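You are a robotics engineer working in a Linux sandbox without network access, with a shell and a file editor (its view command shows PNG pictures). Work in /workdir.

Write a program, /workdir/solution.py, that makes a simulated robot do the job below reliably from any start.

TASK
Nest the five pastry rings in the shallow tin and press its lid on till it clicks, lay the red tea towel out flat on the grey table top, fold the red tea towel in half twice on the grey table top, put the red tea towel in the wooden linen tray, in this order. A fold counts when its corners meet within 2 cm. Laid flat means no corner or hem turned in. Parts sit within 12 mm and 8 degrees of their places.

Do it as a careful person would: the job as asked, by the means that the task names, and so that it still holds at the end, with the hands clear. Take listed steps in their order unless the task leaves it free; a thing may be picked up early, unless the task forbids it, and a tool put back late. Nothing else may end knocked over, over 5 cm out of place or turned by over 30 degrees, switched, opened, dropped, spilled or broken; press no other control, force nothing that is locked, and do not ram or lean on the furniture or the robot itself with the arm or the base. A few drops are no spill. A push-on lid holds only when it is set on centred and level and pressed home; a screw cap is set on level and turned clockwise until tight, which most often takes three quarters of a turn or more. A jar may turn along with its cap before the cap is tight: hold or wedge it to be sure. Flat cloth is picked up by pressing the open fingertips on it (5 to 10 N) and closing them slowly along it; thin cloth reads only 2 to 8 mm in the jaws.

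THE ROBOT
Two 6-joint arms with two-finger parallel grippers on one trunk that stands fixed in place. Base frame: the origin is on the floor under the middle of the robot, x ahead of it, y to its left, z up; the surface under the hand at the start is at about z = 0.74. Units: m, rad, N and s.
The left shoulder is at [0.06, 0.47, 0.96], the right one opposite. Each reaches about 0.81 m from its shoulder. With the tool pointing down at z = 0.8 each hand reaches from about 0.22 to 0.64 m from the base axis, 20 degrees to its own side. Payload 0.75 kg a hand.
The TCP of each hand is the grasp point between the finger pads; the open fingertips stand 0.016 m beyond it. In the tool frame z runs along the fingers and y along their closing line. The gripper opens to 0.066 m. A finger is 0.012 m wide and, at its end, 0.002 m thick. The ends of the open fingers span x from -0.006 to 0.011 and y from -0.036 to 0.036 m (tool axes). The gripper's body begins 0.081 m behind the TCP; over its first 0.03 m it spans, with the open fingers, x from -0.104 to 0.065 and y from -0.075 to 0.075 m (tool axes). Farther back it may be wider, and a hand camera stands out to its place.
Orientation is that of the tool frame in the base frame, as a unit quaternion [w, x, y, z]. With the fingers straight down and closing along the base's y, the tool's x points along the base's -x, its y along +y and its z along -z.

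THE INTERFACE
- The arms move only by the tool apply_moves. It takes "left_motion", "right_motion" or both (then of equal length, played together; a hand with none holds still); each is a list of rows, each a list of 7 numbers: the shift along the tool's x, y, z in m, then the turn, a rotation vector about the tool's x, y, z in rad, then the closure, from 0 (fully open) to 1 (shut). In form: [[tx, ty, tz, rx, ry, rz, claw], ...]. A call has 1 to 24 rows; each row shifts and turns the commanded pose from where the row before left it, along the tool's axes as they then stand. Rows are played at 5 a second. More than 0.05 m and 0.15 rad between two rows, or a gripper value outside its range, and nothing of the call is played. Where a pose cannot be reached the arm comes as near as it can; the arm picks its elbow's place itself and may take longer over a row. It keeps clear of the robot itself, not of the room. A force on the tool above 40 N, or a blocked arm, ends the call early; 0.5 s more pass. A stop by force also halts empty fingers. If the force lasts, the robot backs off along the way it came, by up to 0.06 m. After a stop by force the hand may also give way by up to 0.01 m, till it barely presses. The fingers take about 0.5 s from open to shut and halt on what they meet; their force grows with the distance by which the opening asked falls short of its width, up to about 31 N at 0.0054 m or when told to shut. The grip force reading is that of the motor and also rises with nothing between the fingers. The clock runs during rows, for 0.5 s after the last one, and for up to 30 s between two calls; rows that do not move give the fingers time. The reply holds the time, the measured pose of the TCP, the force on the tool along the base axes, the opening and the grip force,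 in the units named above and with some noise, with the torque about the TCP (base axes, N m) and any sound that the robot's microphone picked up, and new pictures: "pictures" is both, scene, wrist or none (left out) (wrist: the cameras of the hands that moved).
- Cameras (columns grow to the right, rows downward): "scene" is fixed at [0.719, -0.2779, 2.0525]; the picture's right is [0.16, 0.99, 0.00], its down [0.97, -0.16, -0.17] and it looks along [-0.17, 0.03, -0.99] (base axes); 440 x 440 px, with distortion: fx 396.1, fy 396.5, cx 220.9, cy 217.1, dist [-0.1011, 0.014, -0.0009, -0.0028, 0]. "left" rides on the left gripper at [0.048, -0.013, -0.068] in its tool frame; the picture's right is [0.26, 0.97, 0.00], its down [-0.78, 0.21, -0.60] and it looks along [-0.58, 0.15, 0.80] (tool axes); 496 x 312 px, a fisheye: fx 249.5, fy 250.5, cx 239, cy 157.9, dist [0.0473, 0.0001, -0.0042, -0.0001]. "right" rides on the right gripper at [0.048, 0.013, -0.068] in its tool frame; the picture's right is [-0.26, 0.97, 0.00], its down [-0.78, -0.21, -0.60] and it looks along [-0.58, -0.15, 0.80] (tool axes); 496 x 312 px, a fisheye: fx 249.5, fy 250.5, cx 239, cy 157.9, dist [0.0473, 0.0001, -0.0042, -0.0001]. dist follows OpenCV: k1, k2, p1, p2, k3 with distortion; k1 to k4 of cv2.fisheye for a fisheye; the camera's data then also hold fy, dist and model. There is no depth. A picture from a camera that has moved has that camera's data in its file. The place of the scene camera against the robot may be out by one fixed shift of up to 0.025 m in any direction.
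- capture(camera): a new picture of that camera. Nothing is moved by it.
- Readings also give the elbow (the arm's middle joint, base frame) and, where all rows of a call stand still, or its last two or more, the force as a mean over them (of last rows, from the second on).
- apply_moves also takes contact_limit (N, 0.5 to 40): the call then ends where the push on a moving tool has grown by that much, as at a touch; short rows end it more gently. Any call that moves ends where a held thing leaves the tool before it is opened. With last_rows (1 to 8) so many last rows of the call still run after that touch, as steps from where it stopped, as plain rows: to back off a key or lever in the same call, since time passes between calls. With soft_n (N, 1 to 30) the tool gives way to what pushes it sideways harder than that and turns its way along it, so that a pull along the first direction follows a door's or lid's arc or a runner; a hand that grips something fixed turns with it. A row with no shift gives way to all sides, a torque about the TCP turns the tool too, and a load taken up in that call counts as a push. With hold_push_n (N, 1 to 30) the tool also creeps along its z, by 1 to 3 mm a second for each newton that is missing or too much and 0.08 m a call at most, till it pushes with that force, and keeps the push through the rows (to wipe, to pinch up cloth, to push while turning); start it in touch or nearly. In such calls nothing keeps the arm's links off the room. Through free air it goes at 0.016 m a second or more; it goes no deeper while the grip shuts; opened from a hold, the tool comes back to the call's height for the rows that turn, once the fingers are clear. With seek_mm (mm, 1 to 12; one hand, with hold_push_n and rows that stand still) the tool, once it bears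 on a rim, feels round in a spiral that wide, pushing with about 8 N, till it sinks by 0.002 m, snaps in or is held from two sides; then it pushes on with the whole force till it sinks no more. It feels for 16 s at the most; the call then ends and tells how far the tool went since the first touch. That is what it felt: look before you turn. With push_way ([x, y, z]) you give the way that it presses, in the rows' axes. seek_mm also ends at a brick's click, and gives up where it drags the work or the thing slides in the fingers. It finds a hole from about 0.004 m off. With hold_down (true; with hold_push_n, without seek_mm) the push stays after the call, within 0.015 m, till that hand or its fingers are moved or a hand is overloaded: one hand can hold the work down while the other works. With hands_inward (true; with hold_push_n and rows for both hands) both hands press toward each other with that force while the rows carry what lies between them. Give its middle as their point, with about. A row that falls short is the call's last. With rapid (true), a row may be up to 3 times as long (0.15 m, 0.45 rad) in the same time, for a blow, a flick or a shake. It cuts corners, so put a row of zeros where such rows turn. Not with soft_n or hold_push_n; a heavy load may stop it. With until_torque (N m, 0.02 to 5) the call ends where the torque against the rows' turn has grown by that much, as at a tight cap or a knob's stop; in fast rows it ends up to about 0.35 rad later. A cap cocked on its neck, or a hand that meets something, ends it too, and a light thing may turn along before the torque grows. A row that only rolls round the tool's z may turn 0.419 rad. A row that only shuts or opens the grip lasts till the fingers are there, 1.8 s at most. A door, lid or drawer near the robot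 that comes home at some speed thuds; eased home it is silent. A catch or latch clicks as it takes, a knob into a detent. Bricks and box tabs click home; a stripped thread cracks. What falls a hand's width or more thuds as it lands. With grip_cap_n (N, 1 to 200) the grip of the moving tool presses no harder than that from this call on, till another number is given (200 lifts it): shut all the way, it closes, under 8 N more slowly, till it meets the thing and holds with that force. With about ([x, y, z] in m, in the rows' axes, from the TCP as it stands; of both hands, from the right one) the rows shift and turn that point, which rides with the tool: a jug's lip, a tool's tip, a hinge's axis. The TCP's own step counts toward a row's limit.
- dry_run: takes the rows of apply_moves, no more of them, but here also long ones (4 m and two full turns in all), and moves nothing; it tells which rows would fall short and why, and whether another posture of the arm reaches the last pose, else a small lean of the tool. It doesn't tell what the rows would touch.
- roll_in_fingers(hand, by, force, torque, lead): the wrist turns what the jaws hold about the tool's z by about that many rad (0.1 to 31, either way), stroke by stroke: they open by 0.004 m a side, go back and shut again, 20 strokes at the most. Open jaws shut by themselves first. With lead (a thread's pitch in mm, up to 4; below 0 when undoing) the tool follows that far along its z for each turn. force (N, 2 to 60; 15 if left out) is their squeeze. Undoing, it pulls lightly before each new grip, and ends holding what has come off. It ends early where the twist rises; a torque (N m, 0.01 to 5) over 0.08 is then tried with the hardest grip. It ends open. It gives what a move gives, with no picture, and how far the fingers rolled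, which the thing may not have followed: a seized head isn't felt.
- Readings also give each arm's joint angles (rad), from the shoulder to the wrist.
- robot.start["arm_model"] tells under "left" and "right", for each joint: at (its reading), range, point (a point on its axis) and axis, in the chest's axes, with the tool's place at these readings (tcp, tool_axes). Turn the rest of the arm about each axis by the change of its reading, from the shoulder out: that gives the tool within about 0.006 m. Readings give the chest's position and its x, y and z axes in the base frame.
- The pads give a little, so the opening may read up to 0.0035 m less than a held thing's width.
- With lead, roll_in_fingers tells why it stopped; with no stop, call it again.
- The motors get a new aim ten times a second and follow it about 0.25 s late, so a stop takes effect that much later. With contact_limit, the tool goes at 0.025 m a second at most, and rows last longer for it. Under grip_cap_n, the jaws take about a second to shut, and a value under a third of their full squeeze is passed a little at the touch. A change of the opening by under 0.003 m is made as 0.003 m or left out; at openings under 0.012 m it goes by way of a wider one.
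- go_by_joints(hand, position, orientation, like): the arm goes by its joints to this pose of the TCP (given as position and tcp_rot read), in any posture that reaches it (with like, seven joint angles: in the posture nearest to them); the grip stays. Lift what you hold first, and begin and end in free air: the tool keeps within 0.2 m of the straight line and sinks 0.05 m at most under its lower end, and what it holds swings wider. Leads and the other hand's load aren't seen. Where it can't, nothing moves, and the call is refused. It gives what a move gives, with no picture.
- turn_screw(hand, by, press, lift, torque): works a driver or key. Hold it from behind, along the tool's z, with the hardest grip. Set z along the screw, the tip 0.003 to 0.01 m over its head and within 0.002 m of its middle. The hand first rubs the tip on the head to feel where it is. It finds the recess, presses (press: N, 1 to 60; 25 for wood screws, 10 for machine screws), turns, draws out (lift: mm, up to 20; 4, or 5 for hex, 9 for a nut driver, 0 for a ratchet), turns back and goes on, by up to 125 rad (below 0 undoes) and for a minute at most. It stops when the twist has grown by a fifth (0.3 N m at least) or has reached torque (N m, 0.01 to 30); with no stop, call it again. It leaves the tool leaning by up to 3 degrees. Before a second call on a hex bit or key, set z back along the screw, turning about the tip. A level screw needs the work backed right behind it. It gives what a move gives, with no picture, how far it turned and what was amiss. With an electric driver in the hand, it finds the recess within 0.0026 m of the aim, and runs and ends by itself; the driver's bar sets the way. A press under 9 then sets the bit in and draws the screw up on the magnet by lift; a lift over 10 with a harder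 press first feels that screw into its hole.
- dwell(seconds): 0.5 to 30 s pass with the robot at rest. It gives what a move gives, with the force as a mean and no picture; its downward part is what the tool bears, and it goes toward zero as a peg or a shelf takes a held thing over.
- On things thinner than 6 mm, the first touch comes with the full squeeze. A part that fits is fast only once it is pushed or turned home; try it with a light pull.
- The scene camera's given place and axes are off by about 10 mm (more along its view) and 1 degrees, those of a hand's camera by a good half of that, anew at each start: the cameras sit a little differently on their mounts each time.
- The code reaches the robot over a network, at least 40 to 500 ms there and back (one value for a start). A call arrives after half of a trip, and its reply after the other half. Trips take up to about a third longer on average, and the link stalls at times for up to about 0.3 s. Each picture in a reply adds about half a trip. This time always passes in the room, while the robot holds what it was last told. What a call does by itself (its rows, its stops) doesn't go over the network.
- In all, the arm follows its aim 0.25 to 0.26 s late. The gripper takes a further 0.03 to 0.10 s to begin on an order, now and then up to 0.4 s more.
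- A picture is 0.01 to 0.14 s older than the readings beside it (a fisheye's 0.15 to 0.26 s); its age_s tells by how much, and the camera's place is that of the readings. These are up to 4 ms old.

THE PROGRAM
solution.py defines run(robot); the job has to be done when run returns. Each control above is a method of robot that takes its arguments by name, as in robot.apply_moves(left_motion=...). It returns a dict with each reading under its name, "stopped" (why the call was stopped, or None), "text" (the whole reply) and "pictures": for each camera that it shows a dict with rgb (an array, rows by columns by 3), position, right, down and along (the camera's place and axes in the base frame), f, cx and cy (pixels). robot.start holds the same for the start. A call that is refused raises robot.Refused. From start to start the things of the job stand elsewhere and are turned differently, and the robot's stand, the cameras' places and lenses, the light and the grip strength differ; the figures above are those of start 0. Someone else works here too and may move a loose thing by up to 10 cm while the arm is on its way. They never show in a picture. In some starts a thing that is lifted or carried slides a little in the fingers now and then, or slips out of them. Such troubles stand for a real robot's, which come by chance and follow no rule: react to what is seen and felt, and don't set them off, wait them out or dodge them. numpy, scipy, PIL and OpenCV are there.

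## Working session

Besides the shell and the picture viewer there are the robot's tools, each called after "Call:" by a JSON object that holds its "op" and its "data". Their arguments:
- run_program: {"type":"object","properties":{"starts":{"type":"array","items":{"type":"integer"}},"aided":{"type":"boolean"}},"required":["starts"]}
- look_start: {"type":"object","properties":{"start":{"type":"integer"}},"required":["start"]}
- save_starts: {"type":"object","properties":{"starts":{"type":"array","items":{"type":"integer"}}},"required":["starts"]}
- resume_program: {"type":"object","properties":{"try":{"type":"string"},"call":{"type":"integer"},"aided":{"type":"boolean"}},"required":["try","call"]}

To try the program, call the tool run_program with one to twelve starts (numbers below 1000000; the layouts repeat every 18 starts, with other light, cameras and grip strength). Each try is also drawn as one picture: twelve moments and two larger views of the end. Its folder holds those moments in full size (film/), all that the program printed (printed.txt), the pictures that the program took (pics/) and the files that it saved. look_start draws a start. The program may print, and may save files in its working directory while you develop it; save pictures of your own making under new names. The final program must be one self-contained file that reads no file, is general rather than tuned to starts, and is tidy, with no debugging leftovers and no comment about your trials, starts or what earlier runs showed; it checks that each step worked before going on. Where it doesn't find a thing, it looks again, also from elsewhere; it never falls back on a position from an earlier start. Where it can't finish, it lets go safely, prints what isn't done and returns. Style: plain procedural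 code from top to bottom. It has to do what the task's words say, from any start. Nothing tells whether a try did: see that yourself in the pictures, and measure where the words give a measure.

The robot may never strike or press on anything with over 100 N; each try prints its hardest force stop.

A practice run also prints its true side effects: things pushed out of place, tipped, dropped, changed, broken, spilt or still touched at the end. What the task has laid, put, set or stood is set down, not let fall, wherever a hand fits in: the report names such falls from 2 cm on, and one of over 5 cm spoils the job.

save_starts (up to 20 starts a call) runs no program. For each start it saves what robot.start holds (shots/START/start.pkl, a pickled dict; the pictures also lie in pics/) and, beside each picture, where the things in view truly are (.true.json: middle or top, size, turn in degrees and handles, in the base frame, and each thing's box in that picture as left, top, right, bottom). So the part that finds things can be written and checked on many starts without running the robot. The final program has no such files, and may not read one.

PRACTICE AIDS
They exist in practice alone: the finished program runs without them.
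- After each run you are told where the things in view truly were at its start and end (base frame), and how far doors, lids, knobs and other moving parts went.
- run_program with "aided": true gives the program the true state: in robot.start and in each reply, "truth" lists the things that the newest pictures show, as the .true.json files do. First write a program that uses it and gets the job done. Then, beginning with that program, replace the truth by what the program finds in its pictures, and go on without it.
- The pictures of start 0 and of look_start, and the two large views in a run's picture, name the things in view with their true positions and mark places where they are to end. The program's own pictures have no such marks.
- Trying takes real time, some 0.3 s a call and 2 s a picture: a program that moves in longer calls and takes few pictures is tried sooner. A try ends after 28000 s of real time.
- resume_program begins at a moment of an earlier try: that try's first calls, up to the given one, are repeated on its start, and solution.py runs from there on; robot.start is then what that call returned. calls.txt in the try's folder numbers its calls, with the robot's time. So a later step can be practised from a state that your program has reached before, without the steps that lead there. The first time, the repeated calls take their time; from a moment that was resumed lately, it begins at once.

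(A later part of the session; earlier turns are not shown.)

```bash
cd /workdir && cat src/70_cloth.py
```

```text
# ---------------------------------------------------------------- seeing the towel

TOWEL = np.array([0.51, 0.35])
CHECK = 0.039               # one red and one white stripe of its print
CLOTH_TOP = TABLE + 0.003


def cloth_pixels(view, points, step):
    """For points of a level plane: whether this picture shows them, and whether it shows the towel there."""
    uv = project(view, points)
    t, light = sample(view['tint'], uv), np.exp(sample(view['shade'], uv)[..., 1]) - 25
    redness = cv2.GaussianBlur(t[..., 0] + 0.6 * t[..., 1], (0, 0), 0.0008 / step)
    seen = sample(view['free'], uv) > 0.99
    red = cv2.morphologyEx(((redness > 0.33) & seen & (t[..., 1] > -0.45)).astype(np.uint8), cv2.MORPH_OPEN, disc(1))
    near = seen & (cv2.dilate(red, disc(int(0.022 / step))) > 0)
    grey = near & (np.abs(redness) < 0.04)
    table = np.percentile(light[grey], 60) if grey.any() else 0
    pale = near & (redness > 0.05) & (t[..., 1] > -0.17) & (light > 1.06 * table)
    cloth = cv2.morphologyEx(((red > 0) | pale).astype(np.uint8), cv2.MORPH_CLOSE, disc(int(0.004 / step)))
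    cloth = cv2.morphologyEx(ndimage.binary_fill_holes(cloth).astype(np.uint8), cv2.MORPH_OPEN, disc(int(0.002 / step)))
    dark = cv2.dilate(((light < 0.45 * table) & (cloth == 0)).astype(np.uint8), disc(2))
    return seen & (dark == 0), cloth


def chart(views, low, high, z=CLOTH_TOP, step=0.001):
    """A map of a level plane: 1 on the towel, 0 off it and 0.5 where no picture tells."""
    points = plane(low, high, z, step)
    total, weights = 0.5e-9, 1e-9
    for view in views:
        seen, cloth = cloth_pixels(view, points, step)
        ray = view['place'] - points
        weight = seen * (ray[..., 2] / norm(ray) ** 3) ** 2
        total, weights = total + weight * cloth, weights + weight
    return dict(points=points, step=step, cloth=(total / weights).astype(np.float32))


def on_chart(plan, points):
    return sample(plan['cloth'], ((points[..., :2] - plan['points'][0, 0, :2]) / plan['step'])[..., ::-1], 0.5)


def find_corner(plan, guess, inward, radius=0.04):
    """The towel's corner near this place that opens about this way: its tip, its middle heading and a score."""
    plan = dict(plan, cloth=cv2.GaussianBlur(plan['cloth'], (0, 0), 0.0015 / plan['step']))
    along = np.arange(0.004, 0.05, 0.003)[:, None]

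    def score(tip, first, last):
        total = 0
        for way, side in ((first, 90), (last, -90)):
            hem = tip[..., None, :] + along * level(way)
            for offset in (0.003, 0.012, -0.003, -0.012):
                total = total + np.sign(offset) * on_chart(plan, hem + offset * level(way + side)).mean(-1) / 4
        return total

    tips = plane(guess - radius, guess + radius, plan['points'][0, 0, 2], 0.003).reshape(-1, 3)
    ways = inward + np.arange(-48, 49, 8)
    scores = np.array([score(tips, way - 45, way + 45) for way in ways])
    i, j = np.unravel_index(scores.argmax(), scores.shape)
    start = np.r_[1000 * tips[j, :2], ways[i] - 45, ways[i] + 45]
    fit = minimize(lambda x: 2e-4 * (x[3] - x[2] - 90) ** 2 - score(at_height(x / 1000, 0), x[2], x[3]), start,
                   method='Nelder-Mead', options=dict(initial_simplex=np.r_[[start], start + 3 * np.eye(4)], xatol=0.1))
    keep_chart(plan, [(at_height(fit.x / 1000, tips[0, 2]), fit.x[2:].mean(), -fit.fun)])  # dev
    return at_height(fit.x / 1000, tips[0, 2]), fit.x[2:].mean(), -fit.fun


def match_print(view, guess, inward, choices, radius):
    """The corner whose checks fit the picture best: its misfit, its tip and its first stripes.
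    choices: for both hems, anticlockwise, whether the first stripe along the other one is red (0) or white (0.5)."""
    step, size = 0.001, 0.06
    points = plane(guess - radius - size, guess + radius + size + step / 2, guess[2], step)
    pixels = project(view, points)
    seen = (sample(view['free'], pixels) > 0.99).astype(np.float32)
    red = np.clip(sample(view['tint'][..., 0] + 0.6 * view['tint'][..., 1], pixels) / 0.5, 0, 1.4)
    patch = plane((-size, -size), (size + step / 2,) * 2, 0, step)
    best = (np.inf,)
    for way in inward + np.arange(-12, 13, 3):
        u, v = (patch @ level(way + side) for side in (-45, 45))
        window = ((np.minimum(u, v) > -0.015) & (np.maximum(u, 0) + np.maximum(v, 0) < size) & (norm(patch) < size))
        for stripes in choices:
            a, b = ((w / CHECK + first) % 1 < 0.5 for w, first in zip((u, v), stripes))
            model = (0.2 + 0.8 * (a | b) + 0.4 * (a & b)) * (np.minimum(u, v) > 0)
            model = cv2.GaussianBlur(model.astype(np.float32), (0, 0), 1)
            misfit = sum(cv2.matchTemplate(seen * image, window.astype(np.float32) * kernel, cv2.TM_CCORR)
                         for image, kernel in ((red ** 2 - 0.15, 1), (red, -2 * model), (1, model ** 2)))
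            misfit = 0.15 + misfit / window.sum()
            i, j = np.unravel_index(misfit.argmin(), misfit.shape)
            if misfit[i, j] < best[0]:
                best = (misfit[i, j], points[i + len(patch) // 2, j + len(patch) // 2], stripes)
    return best


def towel_outline(plan):
    """The points of the largest patch of towel on a map."""
    labels, count = ndimage.label(plan['cloth'] > 0.6)
    sizes = np.bincount(labels.ravel())[1:]
    if not count or sizes.max() * plan['step'] ** 2 < 0.01:
        raise Trouble('the towel was not found')
    return plan['points'][labels == 1 + sizes.argmax()]


def outermost(points, way):
    return points[np.argmax(points @ level(way))]


def find_back(views):
    """How far ahead the table top is clear: up to the first shadow and edge that run across it."""
    points = plane((0.66, -0.32), (0.86, 0.04), TABLE, 0.002)
    shade = mosaic(views, points, lambda view: view['shade'][..., 2])
    edges = np.median(np.abs(shade[4:] - shade[:-4]) * (shade[4:] * shade[:-4] > 0), axis=1)
    return points[2 + np.argmax(np.r_[edges[:-1] > 0.045, True]), 0, 0] + 0.018


# ---------------------------------------------------------------- handling cloth

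PAD = np.array([PAD_X, 0.0, TIP])       # the middle between the fingertips, in the tool's axes
REST = {'left': (np.array([0.30, 0.24, 0.97]), hand_axes(-40)), 'right': (np.array([0.30, -0.40, 0.97]), hand_axes(20))}


def tips(h):
    p, R = tool(h)
    return p + R @ PAD


def posed(point, R):
    """The tool pose with the fingertips at this point."""
    return point - R @ PAD, R


def leaning(h, point, yaws, toward, lean, tilt=0):
    """The tool pose with the fingertips at this point and swung toward a heading, in the first of the yaws that suits.
    Across that, the hand has as nearly this tilt as the arm allows."""
    R = rot(np.radians(lean) * np.cross(level(toward), UP))
    return handiest(h, [(abs(more) / 20 + abs(yaw - yaws[0]) / 8, posed(point, R @ hand_axes(yaw, tilt + more)), [])
                        for more in range(-40, 50, 5) for yaw in yaws])


def reaching(h, point, yaw, room=0.1):
    """The tool pose with the fingertips at this point and this heading, leaning no more than the joints' room needs."""
    outward, best = level(heading(point - shoulder(h))), (-np.inf, None)
    near = norm((point - shoulder(h))[:2]) < 0.6 and point[0] < 0.3
    for tilt in np.radians(np.arange(0, 112, 2)):
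        z = np.sin(tilt) * (level(180) if near and point[2] < 0.9 else outward) - np.cos(tilt) * UP
        y = unit(np.cross(level(yaw), z))
        R = np.array([np.cross(y, z), y, z]).T
        best = max(best, (slack(h, point - R @ PAD, R), (point - R @ PAD, R)), key=lambda choice: choice[0])
        if best[0] > room:
            break
    return best[1]


def rest_hand(h):
    fly(h, REST[h], 0.9, claw=0)


def overhead_pose(h, point, distance, yaw):
    """A pose from which the hand's camera sees a point as nearly from straight above as the arm allows."""
    choices = []
    for turn in (0, -20, 20, -40, 40):
        for tilt in range(-25, 41, 5):
            R = hand_axes(yaw + turn, tilt)
            choices.append((abs(turn) / 40 + (tilt + 25) / 20, (viewing(h, point, R, distance), R), []))
    return handiest(h, choices)


def look_from(poses):
    reply = fly_both(poses, 0.83, claw=0, rest=2, pictures='wrist')
    return {h: look(h, reply) for h in poses}


def corner_in(view, guess, inward, z=CLOTH_TOP):
    S['charted'] = view  # dev
    return find_corner(chart([view], guess - 0.11, guess + 0.11, z), guess, inward)


def see_corners(guesses):
    """Each hand looks closely at a corner, given as (place, heading inward, heading of the hand)."""
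    S['close up'] = look_from({h: overhead_pose(h, place + 0.02 * level(inward), 0.19, yaw)
                               for h, (place, inward, yaw) in guesses.items()})
    keep(S.get('tag'), S['close up'].values())  # dev
    return {h: corner_in(S['close up'][h], place, inward, place[2]) for h, (place, inward, _) in guesses.items()}


def bear_down(poses, force):
    """Lower the aims below these poses until each tool bears so many newtons more than in free air.
    The soft joints would let the fingertips slide away from the shoulder, so the aims also come in."""
    aims, lowering = {h: p.copy() for h, (p, R) in poses.items()}, list(poses)
    for _ in range(10):
        travel({h: [(aims[h], poses[h][1])] for h in lowering}, speed=0.07)
        for h in list(lowering):
            missing = min(force + 3.5 - S['reading'][h + '_contact_force'][2], 8)
            outward = at_height(aims[h] - shoulder(h), 0)
            step = -missing * (0.0006 * unit(outward) + (0.0002 + 0.003 * outward @ outward) * UP)
            if missing >= 1.5 and h not in S['adrift']:
                aims[h] = aims[h] + step - 0.6 * at_height(tips(h) - poses[h][0] - poses[h][1] @ PAD, 0)
                continue
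            lowering.remove(h)
            if missing < -7:
                print('backing off', h, missing)  # dev
                aims[h] = aims[h] + step / 2
                play({h: [(S['command'][h][0] + step / 2, S['command'][h][1])]})
        if not lowering:
            break
    return aims


def slide(strokes, force=5):
    """Press the shut fingertips on the cloth and draw it along the table, each hand from a start to an end."""
    ways = {h: [reaching(h, start + t * (end - start), 0) for t in (0.0, 0.5, 1.0)] for h, (start, end) in strokes.items()}
    fly_both({h: (way[0][0] + 0.03 * UP, way[0][1]) for h, way in ways.items()}, 0.81, claw=1)
    aims = bear_down({h: way[0] for h, way in ways.items()}, force)
    travel({h: [(p + aims[h] - way[0][0], R) for p, R in way[1:]] for h, way in ways.items()}, speed=0.08)
    travel({h: [(tool(h)[0] + 0.04 * UP, tool(h)[1])] for h in ways})


def work_jaws(hands, widths):
    """Take the fingers through these openings, one a row. The hands stir a little so that no row waits."""
    stirs = [0.001 * (k % 2) * UP for k in range(len(widths))][::-1]
    play({h: [(S['command'][h][0] + stir, S['command'][h][1]) for stir in stirs] for h in hands},
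         {h: [claw_for(w) for w in widths] for h in hands})


def squeeze(hands):
    """Fingers that halt early on cloth are opened a little and shut again until they hold it firmly."""
    for _ in range(3):
        weak = [h for h in hands if S['reading'][h + '_grip_force'] < 14]
        if not weak:
            break
        work_jaws(weak, [max(0.0035, *(gap(h) + 0.0005 for h in weak))] * 2)
        work_jaws(weak, [0.0] * 2)


def has_cloth(h):
    return 0.0008 < gap(h) < 0.012


def pinching_pose(h, point, inward, side):
    """The fingertips round this point, closing along a heading; the hand leans along the ridge if it has to."""
    choices = []
    for tilt in range(-40, 46, 5):
        p, R = posed(point, hand_axes(inward + side, tilt))
        choices.append((abs(tilt) / 20, (p, R), [p - 0.012 * UP, p - [0.02, 0, 0]]))
    return handiest(h, choices)


def fingertips(h, inward):
    """The ends of the outer and the inner finger."""
    across = tool(h)[1][:, 1] * np.sign(tool(h)[1][:, 1] @ inward) * (gap(h) / 2 + 0.001)
    return tips(h) - across, tips(h) + across


def rocked(pose, inward, angle):
    """A pose turned about its fingertips; a positive angle lowers the outer finger."""
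    R = rot(angle * np.cross(inward, UP)) @ pose[1]
    return pose[0] + (pose[1] - R) @ PAD, R


def set_fingers(poses, inward, width, force):
    """Press the open fingertips down so that both bear. Returns by how much the inner one stands higher."""
    def rock(angles):
        play({h: [rocked(S['command'][h], inward[h], angle)] for h, angle in angles.items()})
        return {h: np.array(fingertips(h, inward[h]))[:, 2] for h in poses}

    fly_both({h: (p + 0.045 * UP, R) for h, (p, R) in poses.items()}, 0.81, claw=claw_for(width))
    settle_both({h: (p + 0.025 * UP, R) for h, (p, R) in poses.items()})
    bear_down(poses, force)
    on_outer = rock({h: 0.06 for h in poses})
    heights = rock({h: -0.12 for h in poses})
    steps = {h: heights[h][1] - on_outer[h][0] for h in poses}
    for _ in range(4):
        misses = {h: (steps[h] + 0.0002 + heights[h][0] - heights[h][1]) / (width + 0.002) for h in poses}
        if max(np.abs(list(misses.values()))) < 0.005:
            break
        heights = rock(misses)
    return steps


def scrape(poses, inward, width):
    """Pinch up all layers at an edge: the inner finger pins them, the outer one pushes their hems along the table.
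    Returns whether every hand holds cloth."""
    steps = set_fingers(poses, inward, width, 7)
    pins = {h: fingertips(h, inward[h])[1] for h in poses}
    start, lead = dict(S['command']), {h: 0.003 * inward[h] for h in poses}
    widths = np.linspace(width, 0.012, 11)
    for first in (1, 6):
        paths = {}
        for h in poses:
            step = np.clip(steps[h], 0.0, 0.005)
            paths[h] = [rocked((start[h][0] + lead[h] + inward[h] * (width - w) / 2, start[h][1]), inward[h],
                               step / (max(w, 0.016) + 0.002) - step / (width + 0.002)) for w in widths[first:first + 5]]
            paths[h].append((paths[h][-1][0] - 0.001 * UP, paths[h][-1][1]))
        if 'force' in str(play(paths, {h: [claw_for(w) for w in widths[first - 1:first + 5]] for h in poses})['stopped']):
            return False
        for h in poses:
            lead[h] = lead[h] + 0.7 * ((pins[h] - fingertips(h, inward[h])[1]) @ inward[h]) * inward[h]
    play({h: [path[-2], path[-1]] for h, path in paths.items()}, {h: [1, 1] for h in poses})
    squeeze(poses)
    S['adrift'].clear()
    travel({h: [posed(tips(h) + 0.025 * UP, R)] for h, (p, R) in poses.items()}, speed=0.08)
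    print('scraped', mm(list(steps.values())), [(h, gap(h), S['reading'][h + '_grip_force']) for h in poses])  # dev
    return all(has_cloth(h) for h in poses)


def grip_corners(guesses, facing):
    """Both hands pinch up a near corner across its diagonal. Returns the corners as they lay."""
    width = 0.054
    for nearest in (0.232, 0.222, 0.215, 0.215, 0.215, 0.215):
        found = see_corners(guesses)
        print('corners', S.get('tag'), seen(found)); pairs(S.get('tag'))  # dev
        corners = {h: at_height(found[h][0], CLOTH_TOP) for h in HANDS}
        ways = {h: np.clip(found[h][1], guesses[h][1] - 20, guesses[h][1] + 20) for h in HANDS}
        guesses = {h: (at_height(corners[h], guesses[h][0][2]), *guesses[h][1:]) for h in HANDS}
        too_near = {h: corners[h] + 0.05 * level(ways[h]) for h in HANDS if corners[h][0] < nearest}
        if too_near:
            slide({h: (start, start + [0.255 - corners[h][0], 0, 0]) for h, start in too_near.items()})
        elif scrape({h: pinching_pose(h, corners[h] + (width / 2 - 0.004) * level(ways[h]), ways[h], facing[h] + 45 * SIDE[h])
                     for h in HANDS}, {h: level(ways[h]) for h in HANDS}, width):
            S['facing'] = facing
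            return corners
        else:
            release()
    raise Trouble('a corner of the towel could not be pinched up')


def turn_on_table(middle, goal, turn, radius):
    """Two fingertips press the folded towel and turn it (degrees) while its middle slides to a goal."""
    def pose(h, t):
        across = 105 + (t - 0.5) * turn
        place = at_height(middle + [1 - (1 - t) ** 2, t ** 3, 0] * (goal - middle), CLOTH_TOP)
        return reaching(h, place + SIDE[h] * (radius + min(0.002, 0.01 * t)) * level(across), across - 100 + 20 * SIDE[h])

    fly_both({h: (pose(h, 0)[0] + 0.04 * UP, pose(h, 0)[1]) for h in HANDS}, 0.81, claw=1)
    stages = np.linspace(0, 1, int(abs(turn) / 35) + 2)
    for first, last in zip(stages, stages[1:]):
        ways = {h: [pose(h, t) for t in np.linspace(first, last, 5)] for h in HANDS}
        aims = bear_down({h: way[0] for h, way in ways.items()}, 6)
        travel({h: [(p + aims[h] - way[0][0], R) for p, R in way[1:]] for h, way in ways.items()}, speed=0.08)
    travel({h: [(tool(h)[0] + 0.04 * UP, tool(h)[1])] for h in HANDS})


def holding_poses(marks, half, room):
    """Poses of both hands that hold an edge, for marks (x, y, z and the heading across the edge) of its middle."""
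    return {h: [reaching(h, np.array(middle) + half * level(ahead + 90 * SIDE[h]), ahead + S['facing'][h], room)
                for *middle, ahead in marks] for h in HANDS}


def check_hold():
    if not all(has_cloth(h) for h in HANDS):
        raise Trouble('the towel slipped out of the fingers')


def carry(marks, half, room=0.1, **options):
    """Take the edge that both hands hold through these marks, the hands ending twice half apart."""
    across = tips('left') - tips('right')
    marks = np.array([[*(tips('left') + tips('right')) / 2, heading(across) - 90], *marks])
    dense = np.concatenate([np.linspace(a, b, int(max(norm(b[:3] - a[:3]) / 0.04, abs(b[3] - a[3]) / 15)) + 2)[1:]
                            for a, b in zip(marks, marks[1:])])
    travel(holding_poses(dense, half, room), **{'speed': 0.2, **options})
    check_hold()


def sweep(marks, half, room):
    """Take the held edge through these marks quickly, one a row."""
    paths = {}
    for h, poses in holding_poses(marks, half, room).items():
        q = [read_joints(h)] + [joints_for(h, *pose) for pose in poses]
        paths[h] = [forward(h, b + friction_lead(h, b, (b - a) / 0.01)) for a, b in zip(q, q[1:])]
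    play(paths, rapid=True)


def open_outward(outward, width):
    """Open the jaws by the outer fingers alone while the inner ones stay. Returns the poses that this leads to."""
    across = {h: tool(h)[1][:, 1] * np.sign(tool(h)[1][:, 1] @ way) for h, way in outward.items()}
    ends = {h: (tool(h)[0] + width / 2 * across[h], tool(h)[1]) for h in outward}
    widths = np.linspace(0, width, 6)[1:]
    play({h: [(S['command'][h][0] + w / 2 * across[h], S['command'][h][1]) for w in widths] for h in outward},
         {h: [claw_for(w) for w in (*widths[1:], width)] for h in outward})
    return ends


def release(hands=HANDS):
    jaws({h: 0.05 for h in hands}, rows=3)
    travel({h: [(tool(h)[0] + 0.08 * UP, tool(h)[1])] for h in hands}, speed=0.12)
```

```bash
cd /workdir && cat src/80_towel.py src/85_fold.py
```

```text
# ---------------------------------------------------------------- spreading the towel

HALF_GRIP = 0.146           # half the distance of the hands that hold a short edge by its corners


def table_views(places, distance=0.33):
    return [look_from({'right': overhead_pose('right', at_height(place, TABLE), distance, yaw)})['right']
            for *place, yaw in places]


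def find_tray():
    for shift in (0.0, 0.06):
        views = table_views([(0.42, -0.58, 0), (0.52 - shift, -0.42 - shift, 10), (0.33 + shift, -0.36 - shift, 10)])
        tray = find_slab(TRAY, views, (0.1, -0.9), (0.8, -0.05))
        if tray:
            print('tray', tray[:2])  # dev
            return tray
    raise Trouble('the linen tray was not found')


def draw_tray(tray, distance):
    """Draw the tray so far to the left (or, below 0, to the right) with the fingertips inside its leading wall."""
    middle, yaw, _ = tray
    way = level(yaw + 90) * np.sign(level(yaw + 90)[1] * distance)
    start = at_height(middle + (TRAY[1] / 2 - 0.025) * way, TABLE + 0.017)
    end = start + 0.017 * way + [0, distance, 0]
    first, last = (reaching('right', point, 0) for point in (start, end))
    fly('right', first, 0.84, claw=1)
    travel({'right': [reaching('right', start + 0.017 * way, 0), last]}, speed=0.06)
    travel({'right': [(last[0] - 0.008 * way, last[1]), (last[0] - 0.008 * way + 0.07 * UP, last[1])]}, speed=0.1)


def clear_lane():
    """Choose where the towel is to lie, beside the board, and draw the tray out of the way. Returns by how much."""
    left = min(*slab_corners(S['board'])[:, 1], S['things']['tin'][0][1] - 0.036, 0.11)
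    S['lane'] = left - 0.03 - TOWEL[1] / 2
    home = tray = find_tray()
    for _ in range(3):
        overlap = slab_corners(tray)[:, 1].max() - (S['lane'] - TOWEL[1] / 2 - 0.045)
        if overlap < 0:
            return home[0][1] - tray[0][1]
        draw_tray(tray, -overlap - 0.014)
        tray = find_tray()
    raise Trouble('the tray would not move aside')


def survey_lane():
    y = S['lane']
    views = table_views([(0.32, y + 0.08, 10), (0.62, y + 0.1, 30), (0.64, y - 0.1, 10), (0.36, y - 0.08, 0)], 0.3)
    S['charted'] = views  # dev
    return views, chart(views, (0.16, y - 0.3), (0.84, y + 0.26), step=0.002)


def draw_out_corners(corners):
    """Draw the two near corners of the crumpled towel apart so that they lie flat."""
    for h in ('right', 'left'):
        tip, inward, _ = see_corners({h: (corners[h], -45 * SIDE[h], 0)})[h]
        corners[h] = np.array([0.248, S['lane'] + 0.16 * SIDE[h], CLOTH_TOP])
        slide({h: (tip + 0.022 * level(inward), corners[h] + 0.022 * level(inward))})
        if h == 'right':
            move(h, *overhead_pose(h, corners[h], 0.19, 0))


def swing_out(near):
    """Swing the hanging towel away from the robot, and draw it back until it lies flat with its near edge here."""
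    y, far, room = S['lane'], near + 0.40, 0.5
    while slack('left', *reaching('left', np.array([far, y + HALF_GRIP, TABLE + 0.535]), 45, room)) < 0.14:
        far -= 0.005
    carry([(0.32, y, TABLE + 0.15, 0)], HALF_GRIP)
    carry([(far - 0.28, y, TABLE + 0.555, 0)], HALF_GRIP, room, rest=12)
    stroke = [(0.19, 0.555), (0.095, 0.55), (0.008, 0.54), (0.0, 0.535), (0.0, 0.495), (0.015, 0.41), (0.055, 0.34), (0.11, 0.28)]
    sweep([(far - back, y, TABLE + z, 0) for back, z in stroke], HALF_GRIP, room)
    carry([(near + 0.135, y, TABLE + 0.13, 0), (near + 0.05, y, TABLE + 0.05, 0), (near + 0.036, y, TABLE + 0.03, 0),
           (near + 0.046, y, TABLE + 0.02, 0)], HALF_GRIP, speed=0.12)


def lay_near_corners(near):
    """Let go of the held corners and press them out flat. The right one is soft and tends to stand on its tip,
    so the inner finger first pins the cloth beside it and draws that in."""
    width = 0.036

    def pose(h, out, lean=0, opening=width):
        outward, angle = level(135 * SIDE[h]), np.radians(lean)
        pin = np.array([near + 0.046, S['lane'] + SIDE[h] * HALF_GRIP, TABLE + 0.002]) + out * outward
        return leaning(h, pin + opening / 2 * (np.cos(angle) * outward + np.sin(angle) * UP), [45 * SIDE[h]], 135 * SIDE[h], lean)

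    pinning = pose('right', 0, 20, 0)
    press = bear_down({'right': pinning}, 4)['right'] - pinning[0]
    open_outward({h: level(135 * SIDE[h]) for h in HANDS}, width)
    travel({'right': [(p + press, R) for p, R in (pose('right', -0.022, 20), pose('right', -0.022))]}, speed=0.06)
    starts = {'left': pose('left', -0.004), 'right': pose('right', -0.022)}
    aims = bear_down(starts, 4)
    travel({h: [(aims[h] + (pose(h, 0.006)[0] - p), pose(h, 0.006)[1])] for h, (p, R) in starts.items()}, speed=0.06)
    travel({h: [(tool(h)[0] + 0.06 * UP, tool(h)[1])] for h in HANDS}, speed=0.1)


def measure_flat(plan):
    """The four corners of the towel, from the near left one round, and whether it lies flat between them."""
    outline = towel_outline(plan)
    found = [find_corner(plan, outermost(outline, way + 180), way, 0.03) for way in (-45, 45, 135, -135)]
    corners = np.array([tip for tip, _, _ in found])
    sides = norm(corners - np.roll(corners, -1, axis=0))
    filled = [on_chart(plan, tip + np.array([[0.011], [0.015]]) * level(way)).min() for tip, way, _ in found]
    area = len(outline) * plan['step'] ** 2 / TOWEL.prod()
    print('flat?', corners[:, :2].round(3).tolist(), 'sides', sides.round(3), 'filled', np.round(filled, 2), 'area %.2f' % area, 'scores', np.round([f[2] for f in found], 2))  # dev
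    return corners, bool(np.all(sides > TOWEL[[1, 0, 1, 0]] - 0.025) and min(filled) > 0.4 and area > 0.94)


def spread_towel():
    """Lay the towel out flat. Returns its corners."""
    S['tag'] = 'flatten'  # dev
    views, plan = survey_lane()
    near = np.clip(find_back(views) - TOWEL[0] - 0.035, 0.215, 0.25)
    for _ in range(6):
        outline = towel_outline(plan)
        corners = {h: outermost(outline, 135 * SIDE[h]) for h in HANDS}
        if norm(corners['left'] - corners['right']) < 0.28:
            draw_out_corners(corners)
        grip_corners({h: (corners[h], -45 * SIDE[h], 0) for h in HANDS}, {'left': 45, 'right': -45})
        swing_out(near)
        lay_near_corners(near)
        rest_hand('left')
        _, plan = survey_lane()
        towel_truth('flat near %.3f' % near)  # dev
        corners, flat = measure_flat(plan)
        if flat:
            return corners
    raise Trouble('the towel would not lie flat')


# ---------------------------------------------------------------- folding the towel and putting it away

LEAN = {'left': -25, 'right': 10}       # how far the fingertips swing outward as they lay a corner down


def take_over(starts, ends, ahead, marks, **options):
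    """Take the held corners through marks (share of the way, height) from their starts toward their ends.
    The hands turn as the corners do."""
    reply = travel({h: [laying_pose(h, at_height(starts[h] + share * (ends[h] - starts[h]), TABLE + z), ahead, share)
                        for share, z in marks] for h in HANDS}, speed=0.12, **options)
    check_hold()
    return reply


def laying_pose(h, point, ahead, share=1.0):
    yaws = [ahead + S['facing'][h] + twist * SIDE[h] * share for twist in (90, 80, 70)]
    return leaning(h, point, yaws, ahead + 45 * SIDE[h], LEAN[h] * share, S['tilt'][h])


def within(h, corner, ahead, back, inward):
    """The point so far back from a far corner, and so far toward the other one."""
    return corner - back * level(ahead) - inward * level(ahead + 90 * SIDE[h])


def draw_in(length, roll):
    """Lift the held edge toward the robot until nearly half of the towel hangs; the hands roll to keep its hem up.
    Returns the heading of the fold, where the hands are, where the far corners should be and the marks of the way there."""
    across = at_height(tips('left') - tips('right'), 0)
    ahead, middle, rise = heading(across) - 90, (tips('left') + tips('right')) / 2, 0.625 * length - 0.054
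    back = middle - (min(tips(h)[0] for h in HANDS) - 0.215) * level(ahead)
    S['tilt'] = {h: roll - np.degrees(np.arcsin(tool(h)[1][2, 0])) for h in HANDS}
    marks = [at_height(middle + share * (back - middle), TABLE + z * rise) for share, z in ((0.5, 0.5), (1, 1), (1, 0.77))]
    travel({h: [laying_pose(h, place + SIDE[h] * (across / 2 + 0.002 * unit(across)), ahead, 0) for place in marks] for h in HANDS},
           speed=0.15)
    check_hold()
    pairs('drawn in'); mark('drawn in')  # dev
    starts = {h: tips(h) for h in HANDS}
    corners = {h: at_height(within(h, starts[h], ahead, -0.64 * length, -0.032), CLOTH_TOP) for h in HANDS}
    return ahead, starts, corners, [(0.25, 0.72 * rise), (0.5, 0.59 * rise), (0.78, 0.09), (0.94, 0.048)]


def set_down(ends, ahead, height):
    """The left hand lets its corner drop. The right one pins its corner, opens, combs it out and pats it flat."""
    out = {h: level(ahead + 45 * SIDE[h]) for h in HANDS}
    settle_both({h: laying_pose(h, at_height(ends[h], TABLE + z), ahead) for h, z in zip(HANDS, (0.027, height + 0.009))},
                within=0.002, speed=0.06)
    pairs('over'); mark('over')  # dev
    work_jaws(['left'], [0.03] * 4)
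    p, R = tool('left')
    travel({'left': [(p + 0.025 * out['left'] + 0.014 * UP, R), (p + 0.03 * out['left'] + 0.07 * UP, R)]}, speed=0.08)
    bear_down({'right': laying_pose('right', at_height(ends['right'], TABLE + height), ahead)}, 3)
    pairs('down'); mark('down'); print('pin off', mm(tips('right') - at_height(ends['right'], TABLE)))  # dev
    p, R = open_outward({'right': out['right']}, 0.036)['right']
    settle('right', p + 0.007 * UP, R, within=0.002, tries=2, speed=0.06)
    move('right', p + 0.007 * UP + 0.033 * out['right'], R, speed=0.05)
    bear_down({'right': (p + 0.033 * out['right'], R)}, 4)
    move('right', tool('right')[0] + 0.06 * UP, R)


def first_fold(corners):
    """Take the near edge of the flat towel over to the far one."""
    S['tag'] = 'fold 1'  # dev
    near = grip_corners({h: (corners[k], -45 * SIDE[h], 0) for k, h in enumerate(HANDS)}, {'left': -135, 'right': 135})
    end, side = match_print(S['close up']['right'], near['right'], 45, [(0, 0), (0, 0.5), (0.5, 0), (0.5, 0.5)], 0.01)[2]
    S['stripes'] = end, 0.5 - side
    print('stripes', end, side); pairs('scraped 1'); mark('scraped 1')  # dev
    ahead, starts, far, marks = draw_in(TOWEL[0], 6)
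    tails = {'left': (0.051, 0.023), 'right': (0.039, 0.040)}
    reply = take_over(starts, {h: within(h, far[h], ahead, *tails[h]) for h in HANDS}, ahead, marks[:3], rest=2, pictures='wrist')
    keep('half over fold 1', [look(h, reply) for h in HANDS]); pairs('half over')  # dev
    fits = {h: match_print(look(h, reply), far[h], ahead - 135 * SIDE[h], [stripes], 0.04)
            for h, stripes in zip(HANDS, ((0.5 - end, 0.5 - side), (side, 0.5 - end)))}
    print('far corners', [('%.3f' % fits[h][0], mm(fits[h][1]), mm(fits[h][1] - far[h])) for h in HANDS])  # dev
    surer = min(HANDS, key=lambda h: fits[h][0])
    if abs(norm(fits['left'][1] - fits['right'][1]) - TOWEL[1]) < 0.025:
        far = {h: fits[h][1] for h in HANDS}
    else:
        far = {h: far[h] + fits[surer][1] - far[surer] for h in HANDS}
    ends = {h: within(h, far[h], ahead, *tails[h]) for h in HANDS}
    across = ends['left'] - ends['right']
    excess = max(0, norm(across) - norm(starts['left'] - starts['right']) - 0.002)
    ends = {h: ends[h] - SIDE[h] * excess / 2 * unit(across) for h in HANDS}
    print('excess', mm(excess), 'span', mm(norm(across)))  # dev
    take_over(starts, ends, ahead, marks[3:])
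    set_down(ends, ahead, 0.005)
    pairs('FOLD1'); mark('fold 1'); S['tag'] = 'after 1'  # dev
    see_corners({h: (far[h], ahead - 135 * SIDE[h], 0) for h in HANDS})  # dev
    return (far['left'] + far['right']) / 2 - TOWEL[0] / 4 * level(ahead), ahead


def find_folded(guess, ahead):
    """The middle of the folded towel, the heading of its edges that lies nearest to ahead, and its size."""
    rest_hand('left')
    views = table_views([(guess[0] + 0.05, guess[1] + 0.03, 20), (guess[0] - 0.05, guess[1] - 0.03, 0)], 0.33)
    keep('folded', views)  # dev
    outline = towel_outline(chart(views, guess - 0.26, guess + 0.26, TABLE + 0.008, 0.002))
    (x, y), size, angle = cv2.minAreaRect((1000 * outline[:, :2]).astype(np.float32))
    quarter = round((ahead - angle) / 90)
    size = np.array(size)[::-1 if quarter % 2 else 1] / 1000
    print('folded', round(x), round(y), size, angle + 90 * quarter)  # dev
    return np.array([x / 1000, y / 1000, CLOTH_TOP]), angle + 90 * quarter, size


def turn_folded(middle, ahead, goal, way, radius):
    """Turn the folded towel on the table until it has its middle at the goal and its heading ahead has become way."""
    for _ in range(3):
        turn_on_table(middle, goal, 1.08 * (way - ahead), radius)
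        middle, found, size = find_folded(goal, way)
        ahead = found if size[0] < size[1] else found + 90 * np.sign(ahead - way)
        pairs('turned')  # dev
        if abs(ahead - way) < 12 and norm(middle - goal) < 0.035:
            return middle, ahead, size
    raise Trouble('the folded towel could not be turned')


def second_fold(middle, ahead):
    """Turn the doubled towel so that its right edge is near, and take that over to the far one."""
    S['tag'] = 'fold 2'  # dev
    middle, across, size = turn_folded(middle, ahead, np.array([0.45, S['lane'] + 0.045, CLOTH_TOP]), -82, 0.105)
    mark('turned')  # dev
    ahead = across + 90
    grip_corners({h: (middle - size[1] / 2 * level(ahead) - SIDE[h] * size[0] / 2 * level(across) + 0.005 * UP * (h == 'left'),
                      ahead - 45 * SIDE[h], -30) for h in HANDS}, {'left': -135, 'right': -45})
    pairs('scraped 2'); mark('scraped 2')  # dev
    ahead, starts, far, marks = draw_in(TOWEL[1], 0)
    reply = take_over(starts, {h: within(h, far[h], ahead, 0.033, 0.032) for h in HANDS}, ahead, marks[:2], rest=2, pictures='wrist')
    view, guess = look('right', reply), far['right'] + 0.003 * UP
    keep('half over fold 2', [look(h, reply) for h in HANDS]); pairs('half over')  # dev
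    outer = corner_in(view, guess, ahead + 135, guess[2])[0]
    upper = match_print(view, outer, ahead + 135, [S['stripes']], 0.015)[1]
    print('far corner 2', mm(outer), 'from guess', mm(outer - guess), 'upper', mm(upper - outer))  # dev
    corner = (outer + upper) / 2
    shift = within('right', corner, ahead, 0.028, 0.033) - starts['right']
    ends = {h: starts[h] + shift for h in HANDS}
    take_over(starts, ends, ahead, marks[2:])
    set_down(ends, ahead, 0.008)
    stack('FOLD2'); mark('fold 2'); S['tag'] = 'after 2'  # dev
    see_corners({'right': (corner, ahead + 135, 0)})  # dev
    return at_height(within('right', corner, ahead, TOWEL[1] / 4, TOWEL[0] / 4), CLOTH_TOP), ahead


def restore_tray(drawn):
    """Draw the tray back by as much as it was drawn aside. Returns it."""
    tray = find_tray()
    home = tray[0][1] + drawn
    for _ in range(3):
        if abs(home - tray[0][1]) < 0.015:
            break
        draw_tray(tray, home - tray[0][1])
        tray = find_tray()
    return tray


def put_away(middle, ahead, drawn):
    """Turn the towel's spine to the tray, draw the tray back, and lift the towel into it by the spine."""
    h, width = 'right', 0.058
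    rest_hand('left')
    yaw = (find_tray()[1] + 90) % 180 - 90
    middle, inward, size = turn_folded(middle, ahead, np.array([0.41, S['lane'] + 0.05, CLOTH_TOP]), yaw + 90, 0.095)
    stack('spun'); mark('spun')  # dev
    tray = restore_tray(drawn)
    for _ in range(3):
        middle, inward, size = find_folded(middle, inward)
        if scrape({h: pinching_pose(h, middle - (size[0] / 2 + 0.004 - width / 2) * level(inward), inward, -90)},
                  {h: level(inward)}, width):
            break
        release([h])
    else:
        raise Trouble('the folded towel could not be pinched up')
    stack('gripped'); mark('gripped')  # dev
    yaw = (tray[1] + 90) % 180 - 90
    start, end = tips(h), tray[0] - 0.072 * level(yaw + 90)
    length = (start - end) @ level(yaw + 90)
    if S['variant']:
        marks = [(min(0.3, length - 0.02), 0.035, 0), (min(0.24, length - 0.04), 0.07, 15), (0.165, 0.07, 25), (0.12, 0.04, 25), (0.07, 0.03, 20), (0, 0.022, 5)]
    else:
        marks = [(min(0.3, length - 0.02), 0.05, 10), (min(0.24, length - 0.04), 0.08, 40), (0.165, 0.085, 50), (0.06, 0.075, 50), (0.02, 0.05, 25), (0, 0.022, 5)]
    print('variant', S['variant'], 'length', length)  # dev
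    travel({h: [leaning(h, at_height(end + short / length * (start - end), TABLE + z), [yaw], yaw - 90, lean)
                for short, z, lean in marks]}, speed=0.1)
    stack('laid')  # dev
    work_jaws([h], [0.05] * 4)
    travel({h: [(tool(h)[0] + 0.08 * UP, tool(h)[1])]}, speed=0.1)
    stack('TRAY'); mark('in tray')  # dev
    keep('tray', table_views([(*tray[0][:2], 0)], 0.3))  # dev
```

```bash
cd /workdir && cat exp/dev.py exp/e76.py exp/e43.py; cat t143.py
```

```text
# ---- development harness
import pickle, time, os
np.set_printoptions(precision=4, suppress=True, linewidth=200)
LOG = []
_call = call
def call(control, **arguments):
    if S['reading']['clock'] > S.get('limit', 1e9): raise RuntimeError('time limit')
    S.setdefault('heard', '')
    reply = _call(control, **arguments)
    if reply.get('heard'): print('HEARD', reply['heard'])
    if control != 'capture':
        S['n'] = S.get('n', 0) + 1
    LOG.append(dict(control=control, n=S.get('n', 0), r={k: v for k, v in reply.items() if k != 'text'}, cmd=dict(S['command']), claw=dict(S['claw']), tag=S.get('tag', '')))
    return reply
def save(name='state'):
    pickle.dump({k: v for k, v in S.items() if k != 'robot'}, open(name + '.pkl', 'wb'))
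    print('saved', name, 'at call', S.get('n'), 'clock', S['reading']['clock'])
def savelog():
    pickle.dump(LOG, open('log.pkl', 'wb'))
def restore(robot, path):
    S.update(pickle.load(open(path, 'rb')))
    S['robot'] = robot
    S['reading'] = {**S['reading'], **robot.start}
def show(h, p=None, tag=''):
    P, R = tool(h)
    r = S['reading']
    print(tag, h, r['clock'], 'at', P, '' if p is None else 'err %s' % np.round((P - p) * 1000, 1), 'F', r[h + '_contact_force'], 'gap', gap(h), r[h + '_grip_force'])
def truth():
    r = call('capture', camera='scene')
    return {t['name']: t for t in r['truth']}
def start_number():
    return int(os.getcwd().split('start')[-1].split('_')[0])
def quick(robot):
    begin(robot)
    path = '/workdir/cal/%d.pkl' % start_number()
    if os.path.exists(path):
        S.update(pickle.load(open(path, 'rb')))
        return False
    S['views'] = survey()
    pickle.dump({k: S[k] for k in ('errors', 'mount', 'fingers', 'views')}, open(path, 'wb'))
    return True
def towel_truth(tag=''):
    t = truth().get('red tea towel')
    if t is None:
        print(tag, 'towel not in view'); return None
    c = np.array(t['own_corners'])
    print(tag, 'towel', c.round(3).tolist(), 'open', t['lies_open'], 'top', t['top_z'], 'sides', norm(c - np.roll(c, -1, 0)).round(3), {k: v for k, v in t.items() if k not in ('own_corners', 'corners', 'name', 'box', 'lies_open', 'top_z', 'centre')})
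    return c
import builtins, sys
def print(*a, **k):
    if os.path.basename(os.path.dirname(os.getcwd())) == 'runs':
        with open('out.txt', 'a') as f: builtins.print('[%s]' % S.get('reading', {}).get('clock', 0), *a, file=f)
    else:
        builtins.print(*a, **k)
def rejoin(robot, folder):
    restore(robot, '/workdir/runs/%s/state.pkl' % folder)
    log = pickle.load(open('/workdir/runs/%s/log.pkl' % folder, 'rb'))
    entry = [l for l in log if l['control'] != 'capture' and l['r'].get('clock', 0) <= robot.start['clock'] + 0.01][-1]
    S['command'], S['claw'], S['adrift'] = dict(entry['cmd']), dict(entry['claw']), set()
    S['reading'] = {**S['reading'], **entry['r'], **robot.start}
    print('rejoined at', entry['r']['clock'], robot.start['clock'])
def tname(n): return {'tin':'shallow tin','lid':'deep tin lid'}.get(n,n+' pastry ring')
def trace(what, name, pose, score, views, *more):
    T = {t['name']: t for t in S['reading'].get('truth', [])}.get(tname(name))
    print(what, name, 'score %.2f' % score, 'foot', (pose[0] * 1000).round(1), 'tilt %.1f' % degrees_between(pose[1], UP), '' if T is None else 'true %s %s' % (((middle_of(name, pose) - T['centre']) * 1000).round(), T['tilt']), *more)
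    S.setdefault('trace', []).append(dict(what=what, name=name, pose=pose, score=score, clock=S['reading']['clock'], others=others_than(name), held=S['held'], views=[{k: v[k] for k in v if k not in ('tint', 'shade', 'free', 'with held', *RINGS)} for v in views]))
def save(name='state'):
    slim = lambda v: {k: v[k] for k in v if k not in ('tint', 'shade', 'free', 'with held', *RINGS)}
    pickle.dump({k: ([slim(x) for x in v] if k in ('views', 'pics', 'over') else v) for k, v in S.items() if k != 'robot'}, open(name + '.pkl', 'wb'))
    print('saved', name, 'at call', S.get('n'), 'clock', S['reading']['clock'])
def keep_chart(plan, corners=()):
    views = S.get('charted'); views = views if isinstance(views, list) else [views]
    P = plan['points']; best = np.zeros(P.shape[:2]); im = np.zeros(P.shape[:2] + (3,), np.uint8)
    for v in views:
        uv = project(v, P); d = v['place'] - P; w = ((sample(v['free'], uv) > 0.99) + 1e-3) * d[..., 2] / norm(d) ** 3
        m = w > best; im[m] = sample(v['rgb'], uv)[m]; best = np.maximum(best, w)
    im = im[:, :, ::-1].copy(); c = (plan['cloth'] > 0.55).astype(np.uint8)
    im[(c - cv2.erode(c, disc(1))) > 0] = (0, 255, 0)
    for tip, way, sc in corners:
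        for an in (way - 45, way + 45):
            cv2.line(im, *[tuple((((q[:2] - P[0, 0, :2]) / plan['step'])[::-1]).round().astype(int).tolist()) for q in (tip, tip + 0.05 * level(an))], (255, 255, 0), 1)
    im = np.ascontiguousarray(im[::-1, ::-1])
    cv2.putText(im, '%d ' % S['reading']['clock'] + ' '.join('%.2f' % c[2] for c in corners), (3, 14), 0, 0.45, (0, 255, 255), 1)
    S.setdefault('charts', []).append(im)
def prepare(robot):
    quick(robot)
    S['grey'] = {h: table_tint([v for v in S['views'] if v['hand'] == h]) for h in HANDS}
    for v in S['views']: develop(v)
def towel_truth(tag=''):
    if 'truth' not in S['robot'].start: return None
    t = truth().get('red tea towel')
    if t is None:
        print(tag, 'towel not in view'); return None
    c = np.array(t['own_corners'])
    print(tag, 'towel', c.round(3).tolist(), 'open', t['lies_open'], 'top', t['top_z'])
    return c
def skip_rings():
    S['board'] = find_slab(BOARD, S['views'], (0.1, -0.1), (0.7, 0.5))
    import json, glob
    for f in glob.glob('/workdir/shots/%d/pics/*.true.json' % (start_number() % 18)) + glob.glob('/workdir/shots/%d/pics/*.true.json' % (start_number() % 18 + 18)):
        for t in json.load(open(f))['things']:
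            if t['name'] == 'shallow tin': S['things']['tin'] = (np.array(t['centre']), UP)
def save(name='state'):
    slim = lambda v: {k: v[k] for k in v if k not in ('tint', 'shade', 'free', 'with held', *RINGS)}
    pickle.dump({k: ([slim(x) for x in v] if k in ('views', 'pics', 'over') else v) for k, v in S.items() if k not in ('robot', 'charted')}, open(name + '.pkl', 'wb'))
    print('saved', name, 'at call', S.get('n'), 'clock', S['reading']['clock'])
def pairs(tag):
    if 'truth' not in S['robot'].start: return None
    t = truth().get('red tea towel')
    if t is None: print(tag, 'not seen'); return
    c = np.array(t['own_corners']); mm = lambda v: (v * 1000).round().astype(int).tolist()
    print(tag, 'A-D', mm(c[0] - c[3]), 'B-C', mm(c[1] - c[2]), 'C', mm(c[2]), 'D', mm(c[3]), 'top', t['top_z'], 'open', t['lies_open'], 'spread', round(1000 * max(norm(a - b) for a in c for b in c)))
    S.setdefault('pairs', []).append((tag, S['reading']['clock'], c, {h: tips(h) for h in HANDS}))
    return c
def mark(name):
    print('MARK', name, S['reading']['clock'])
import traceback
mm = lambda v: (np.asarray(v) * 1000).round().astype(int).tolist()
def keep(tag, views):
    for v in views: S.setdefault('pics', []).append(dict(v, clock=S['reading']['clock'], tag=tag))
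def snap(tag, *hands): keep(tag, [look(h) for h in hands])
def stack(tag):
    c = pairs(tag)
    if c is not None: print('STACK', tag, 'A,B,C from D', mm(c - c[3])[:3], 'spread', round(1000 * max(norm(a - b) for a in c for b in c)), 'xy', round(1000 * max(norm((a - b)[:2]) for a in c for b in c)))
    return c
def seen(found): return {h: (f[0].round(4).tolist(), round(f[1]), round(float(f[2]), 2)) for h, f in found.items()}
def save(name='state'):
    slim = lambda v: {k: v[k] for k in v if k not in ('tint', 'shade', 'free', 'with held', *RINGS)}
    pickle.dump({k: ([slim(x) for x in v] if k in ('views', 'pics', 'over') else v) for k, v in S.items() if k not in ('robot', 'charted', 'close up')}, open(name + '.pkl', 'wb'))
    print('saved', name, 'at call', S.get('n'), 'clock', S['reading']['clock'])
def run(robot):
    prepare(robot); S['limit'] = 520; S['variant'] = start_number() % 2; S['pics'] = []
    try:
        skip_rings(); rest_hand('left'); drawn = clear_lane()
        corners = spread_towel(); mark('flat')
        put_away(*second_fold(*first_fold(corners)), drawn)
        print('DONE')
    except Exception:
        print('Error', traceback.format_exc()[-500:])
    save(); savelog()
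import traceback
def prepare(robot):
    quick(robot)
    S['grey'] = {h: table_tint([v for v in S['views'] if v['hand'] == h]) for h in HANDS}
    for v in S['views']: develop(v)
def run(robot):
    prepare(robot); S['limit'] = 400
    try:
        fly('right', (np.array([0.3, -0.35, 1.0]), hand_axes(20)), 1.0, claw=0)
        take_stock(S['views'])
        locate('tin')
        seat_tin()
        nest_rings()
        close_tin()
        print('DONE')
    except Exception:
        print(traceback.format_exc())
    save(); savelog()
import sys,glob,pickle,re
from lib import *
for d in sorted(glob.glob('runs/%s_start*'%sys.argv[1])):
    st=pickle.load(open(d+'/state.pkl','rb')); P=st.get('pairs',[]); out=open(d+'/out.txt').read()
    ways=[(float(a),float(b)) for a,b in re.findall(r'\[([\d.]+)\] folded .*\] (\S+)',out)]
    s='%s fl%d'%(d[-2:],out.count('flat?'))
    f=lambda v:'%d,%d,%d'%tuple(mm(v))
    for tag,t,c,tp in P:
        if tag=='FOLD1': s+=' |1 A %-10s B %-10s'%(f(c[0]-c[3]),f(c[1]-c[2]))
        if tag in ('FOLD2','TRAY'):
            w=[w for w in ways if w[0]<=t+0.1][-1][1]; a=w+90 if tag=='FOLD2' else w
            M=np.array([level(a),level(a+90),UP])
            s+=' |%s A %-10s B %-10s C %-10s'%(tag[-1],*(f(M@(c[k]-c[3])) for k in range(3)))+' [%d/%d]'%(round(1000*max(norm((p-q)[:2]) for p in c for q in c)),round(1000*max(norm(p-q) for p in c for q in c)))
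    print(s)
```

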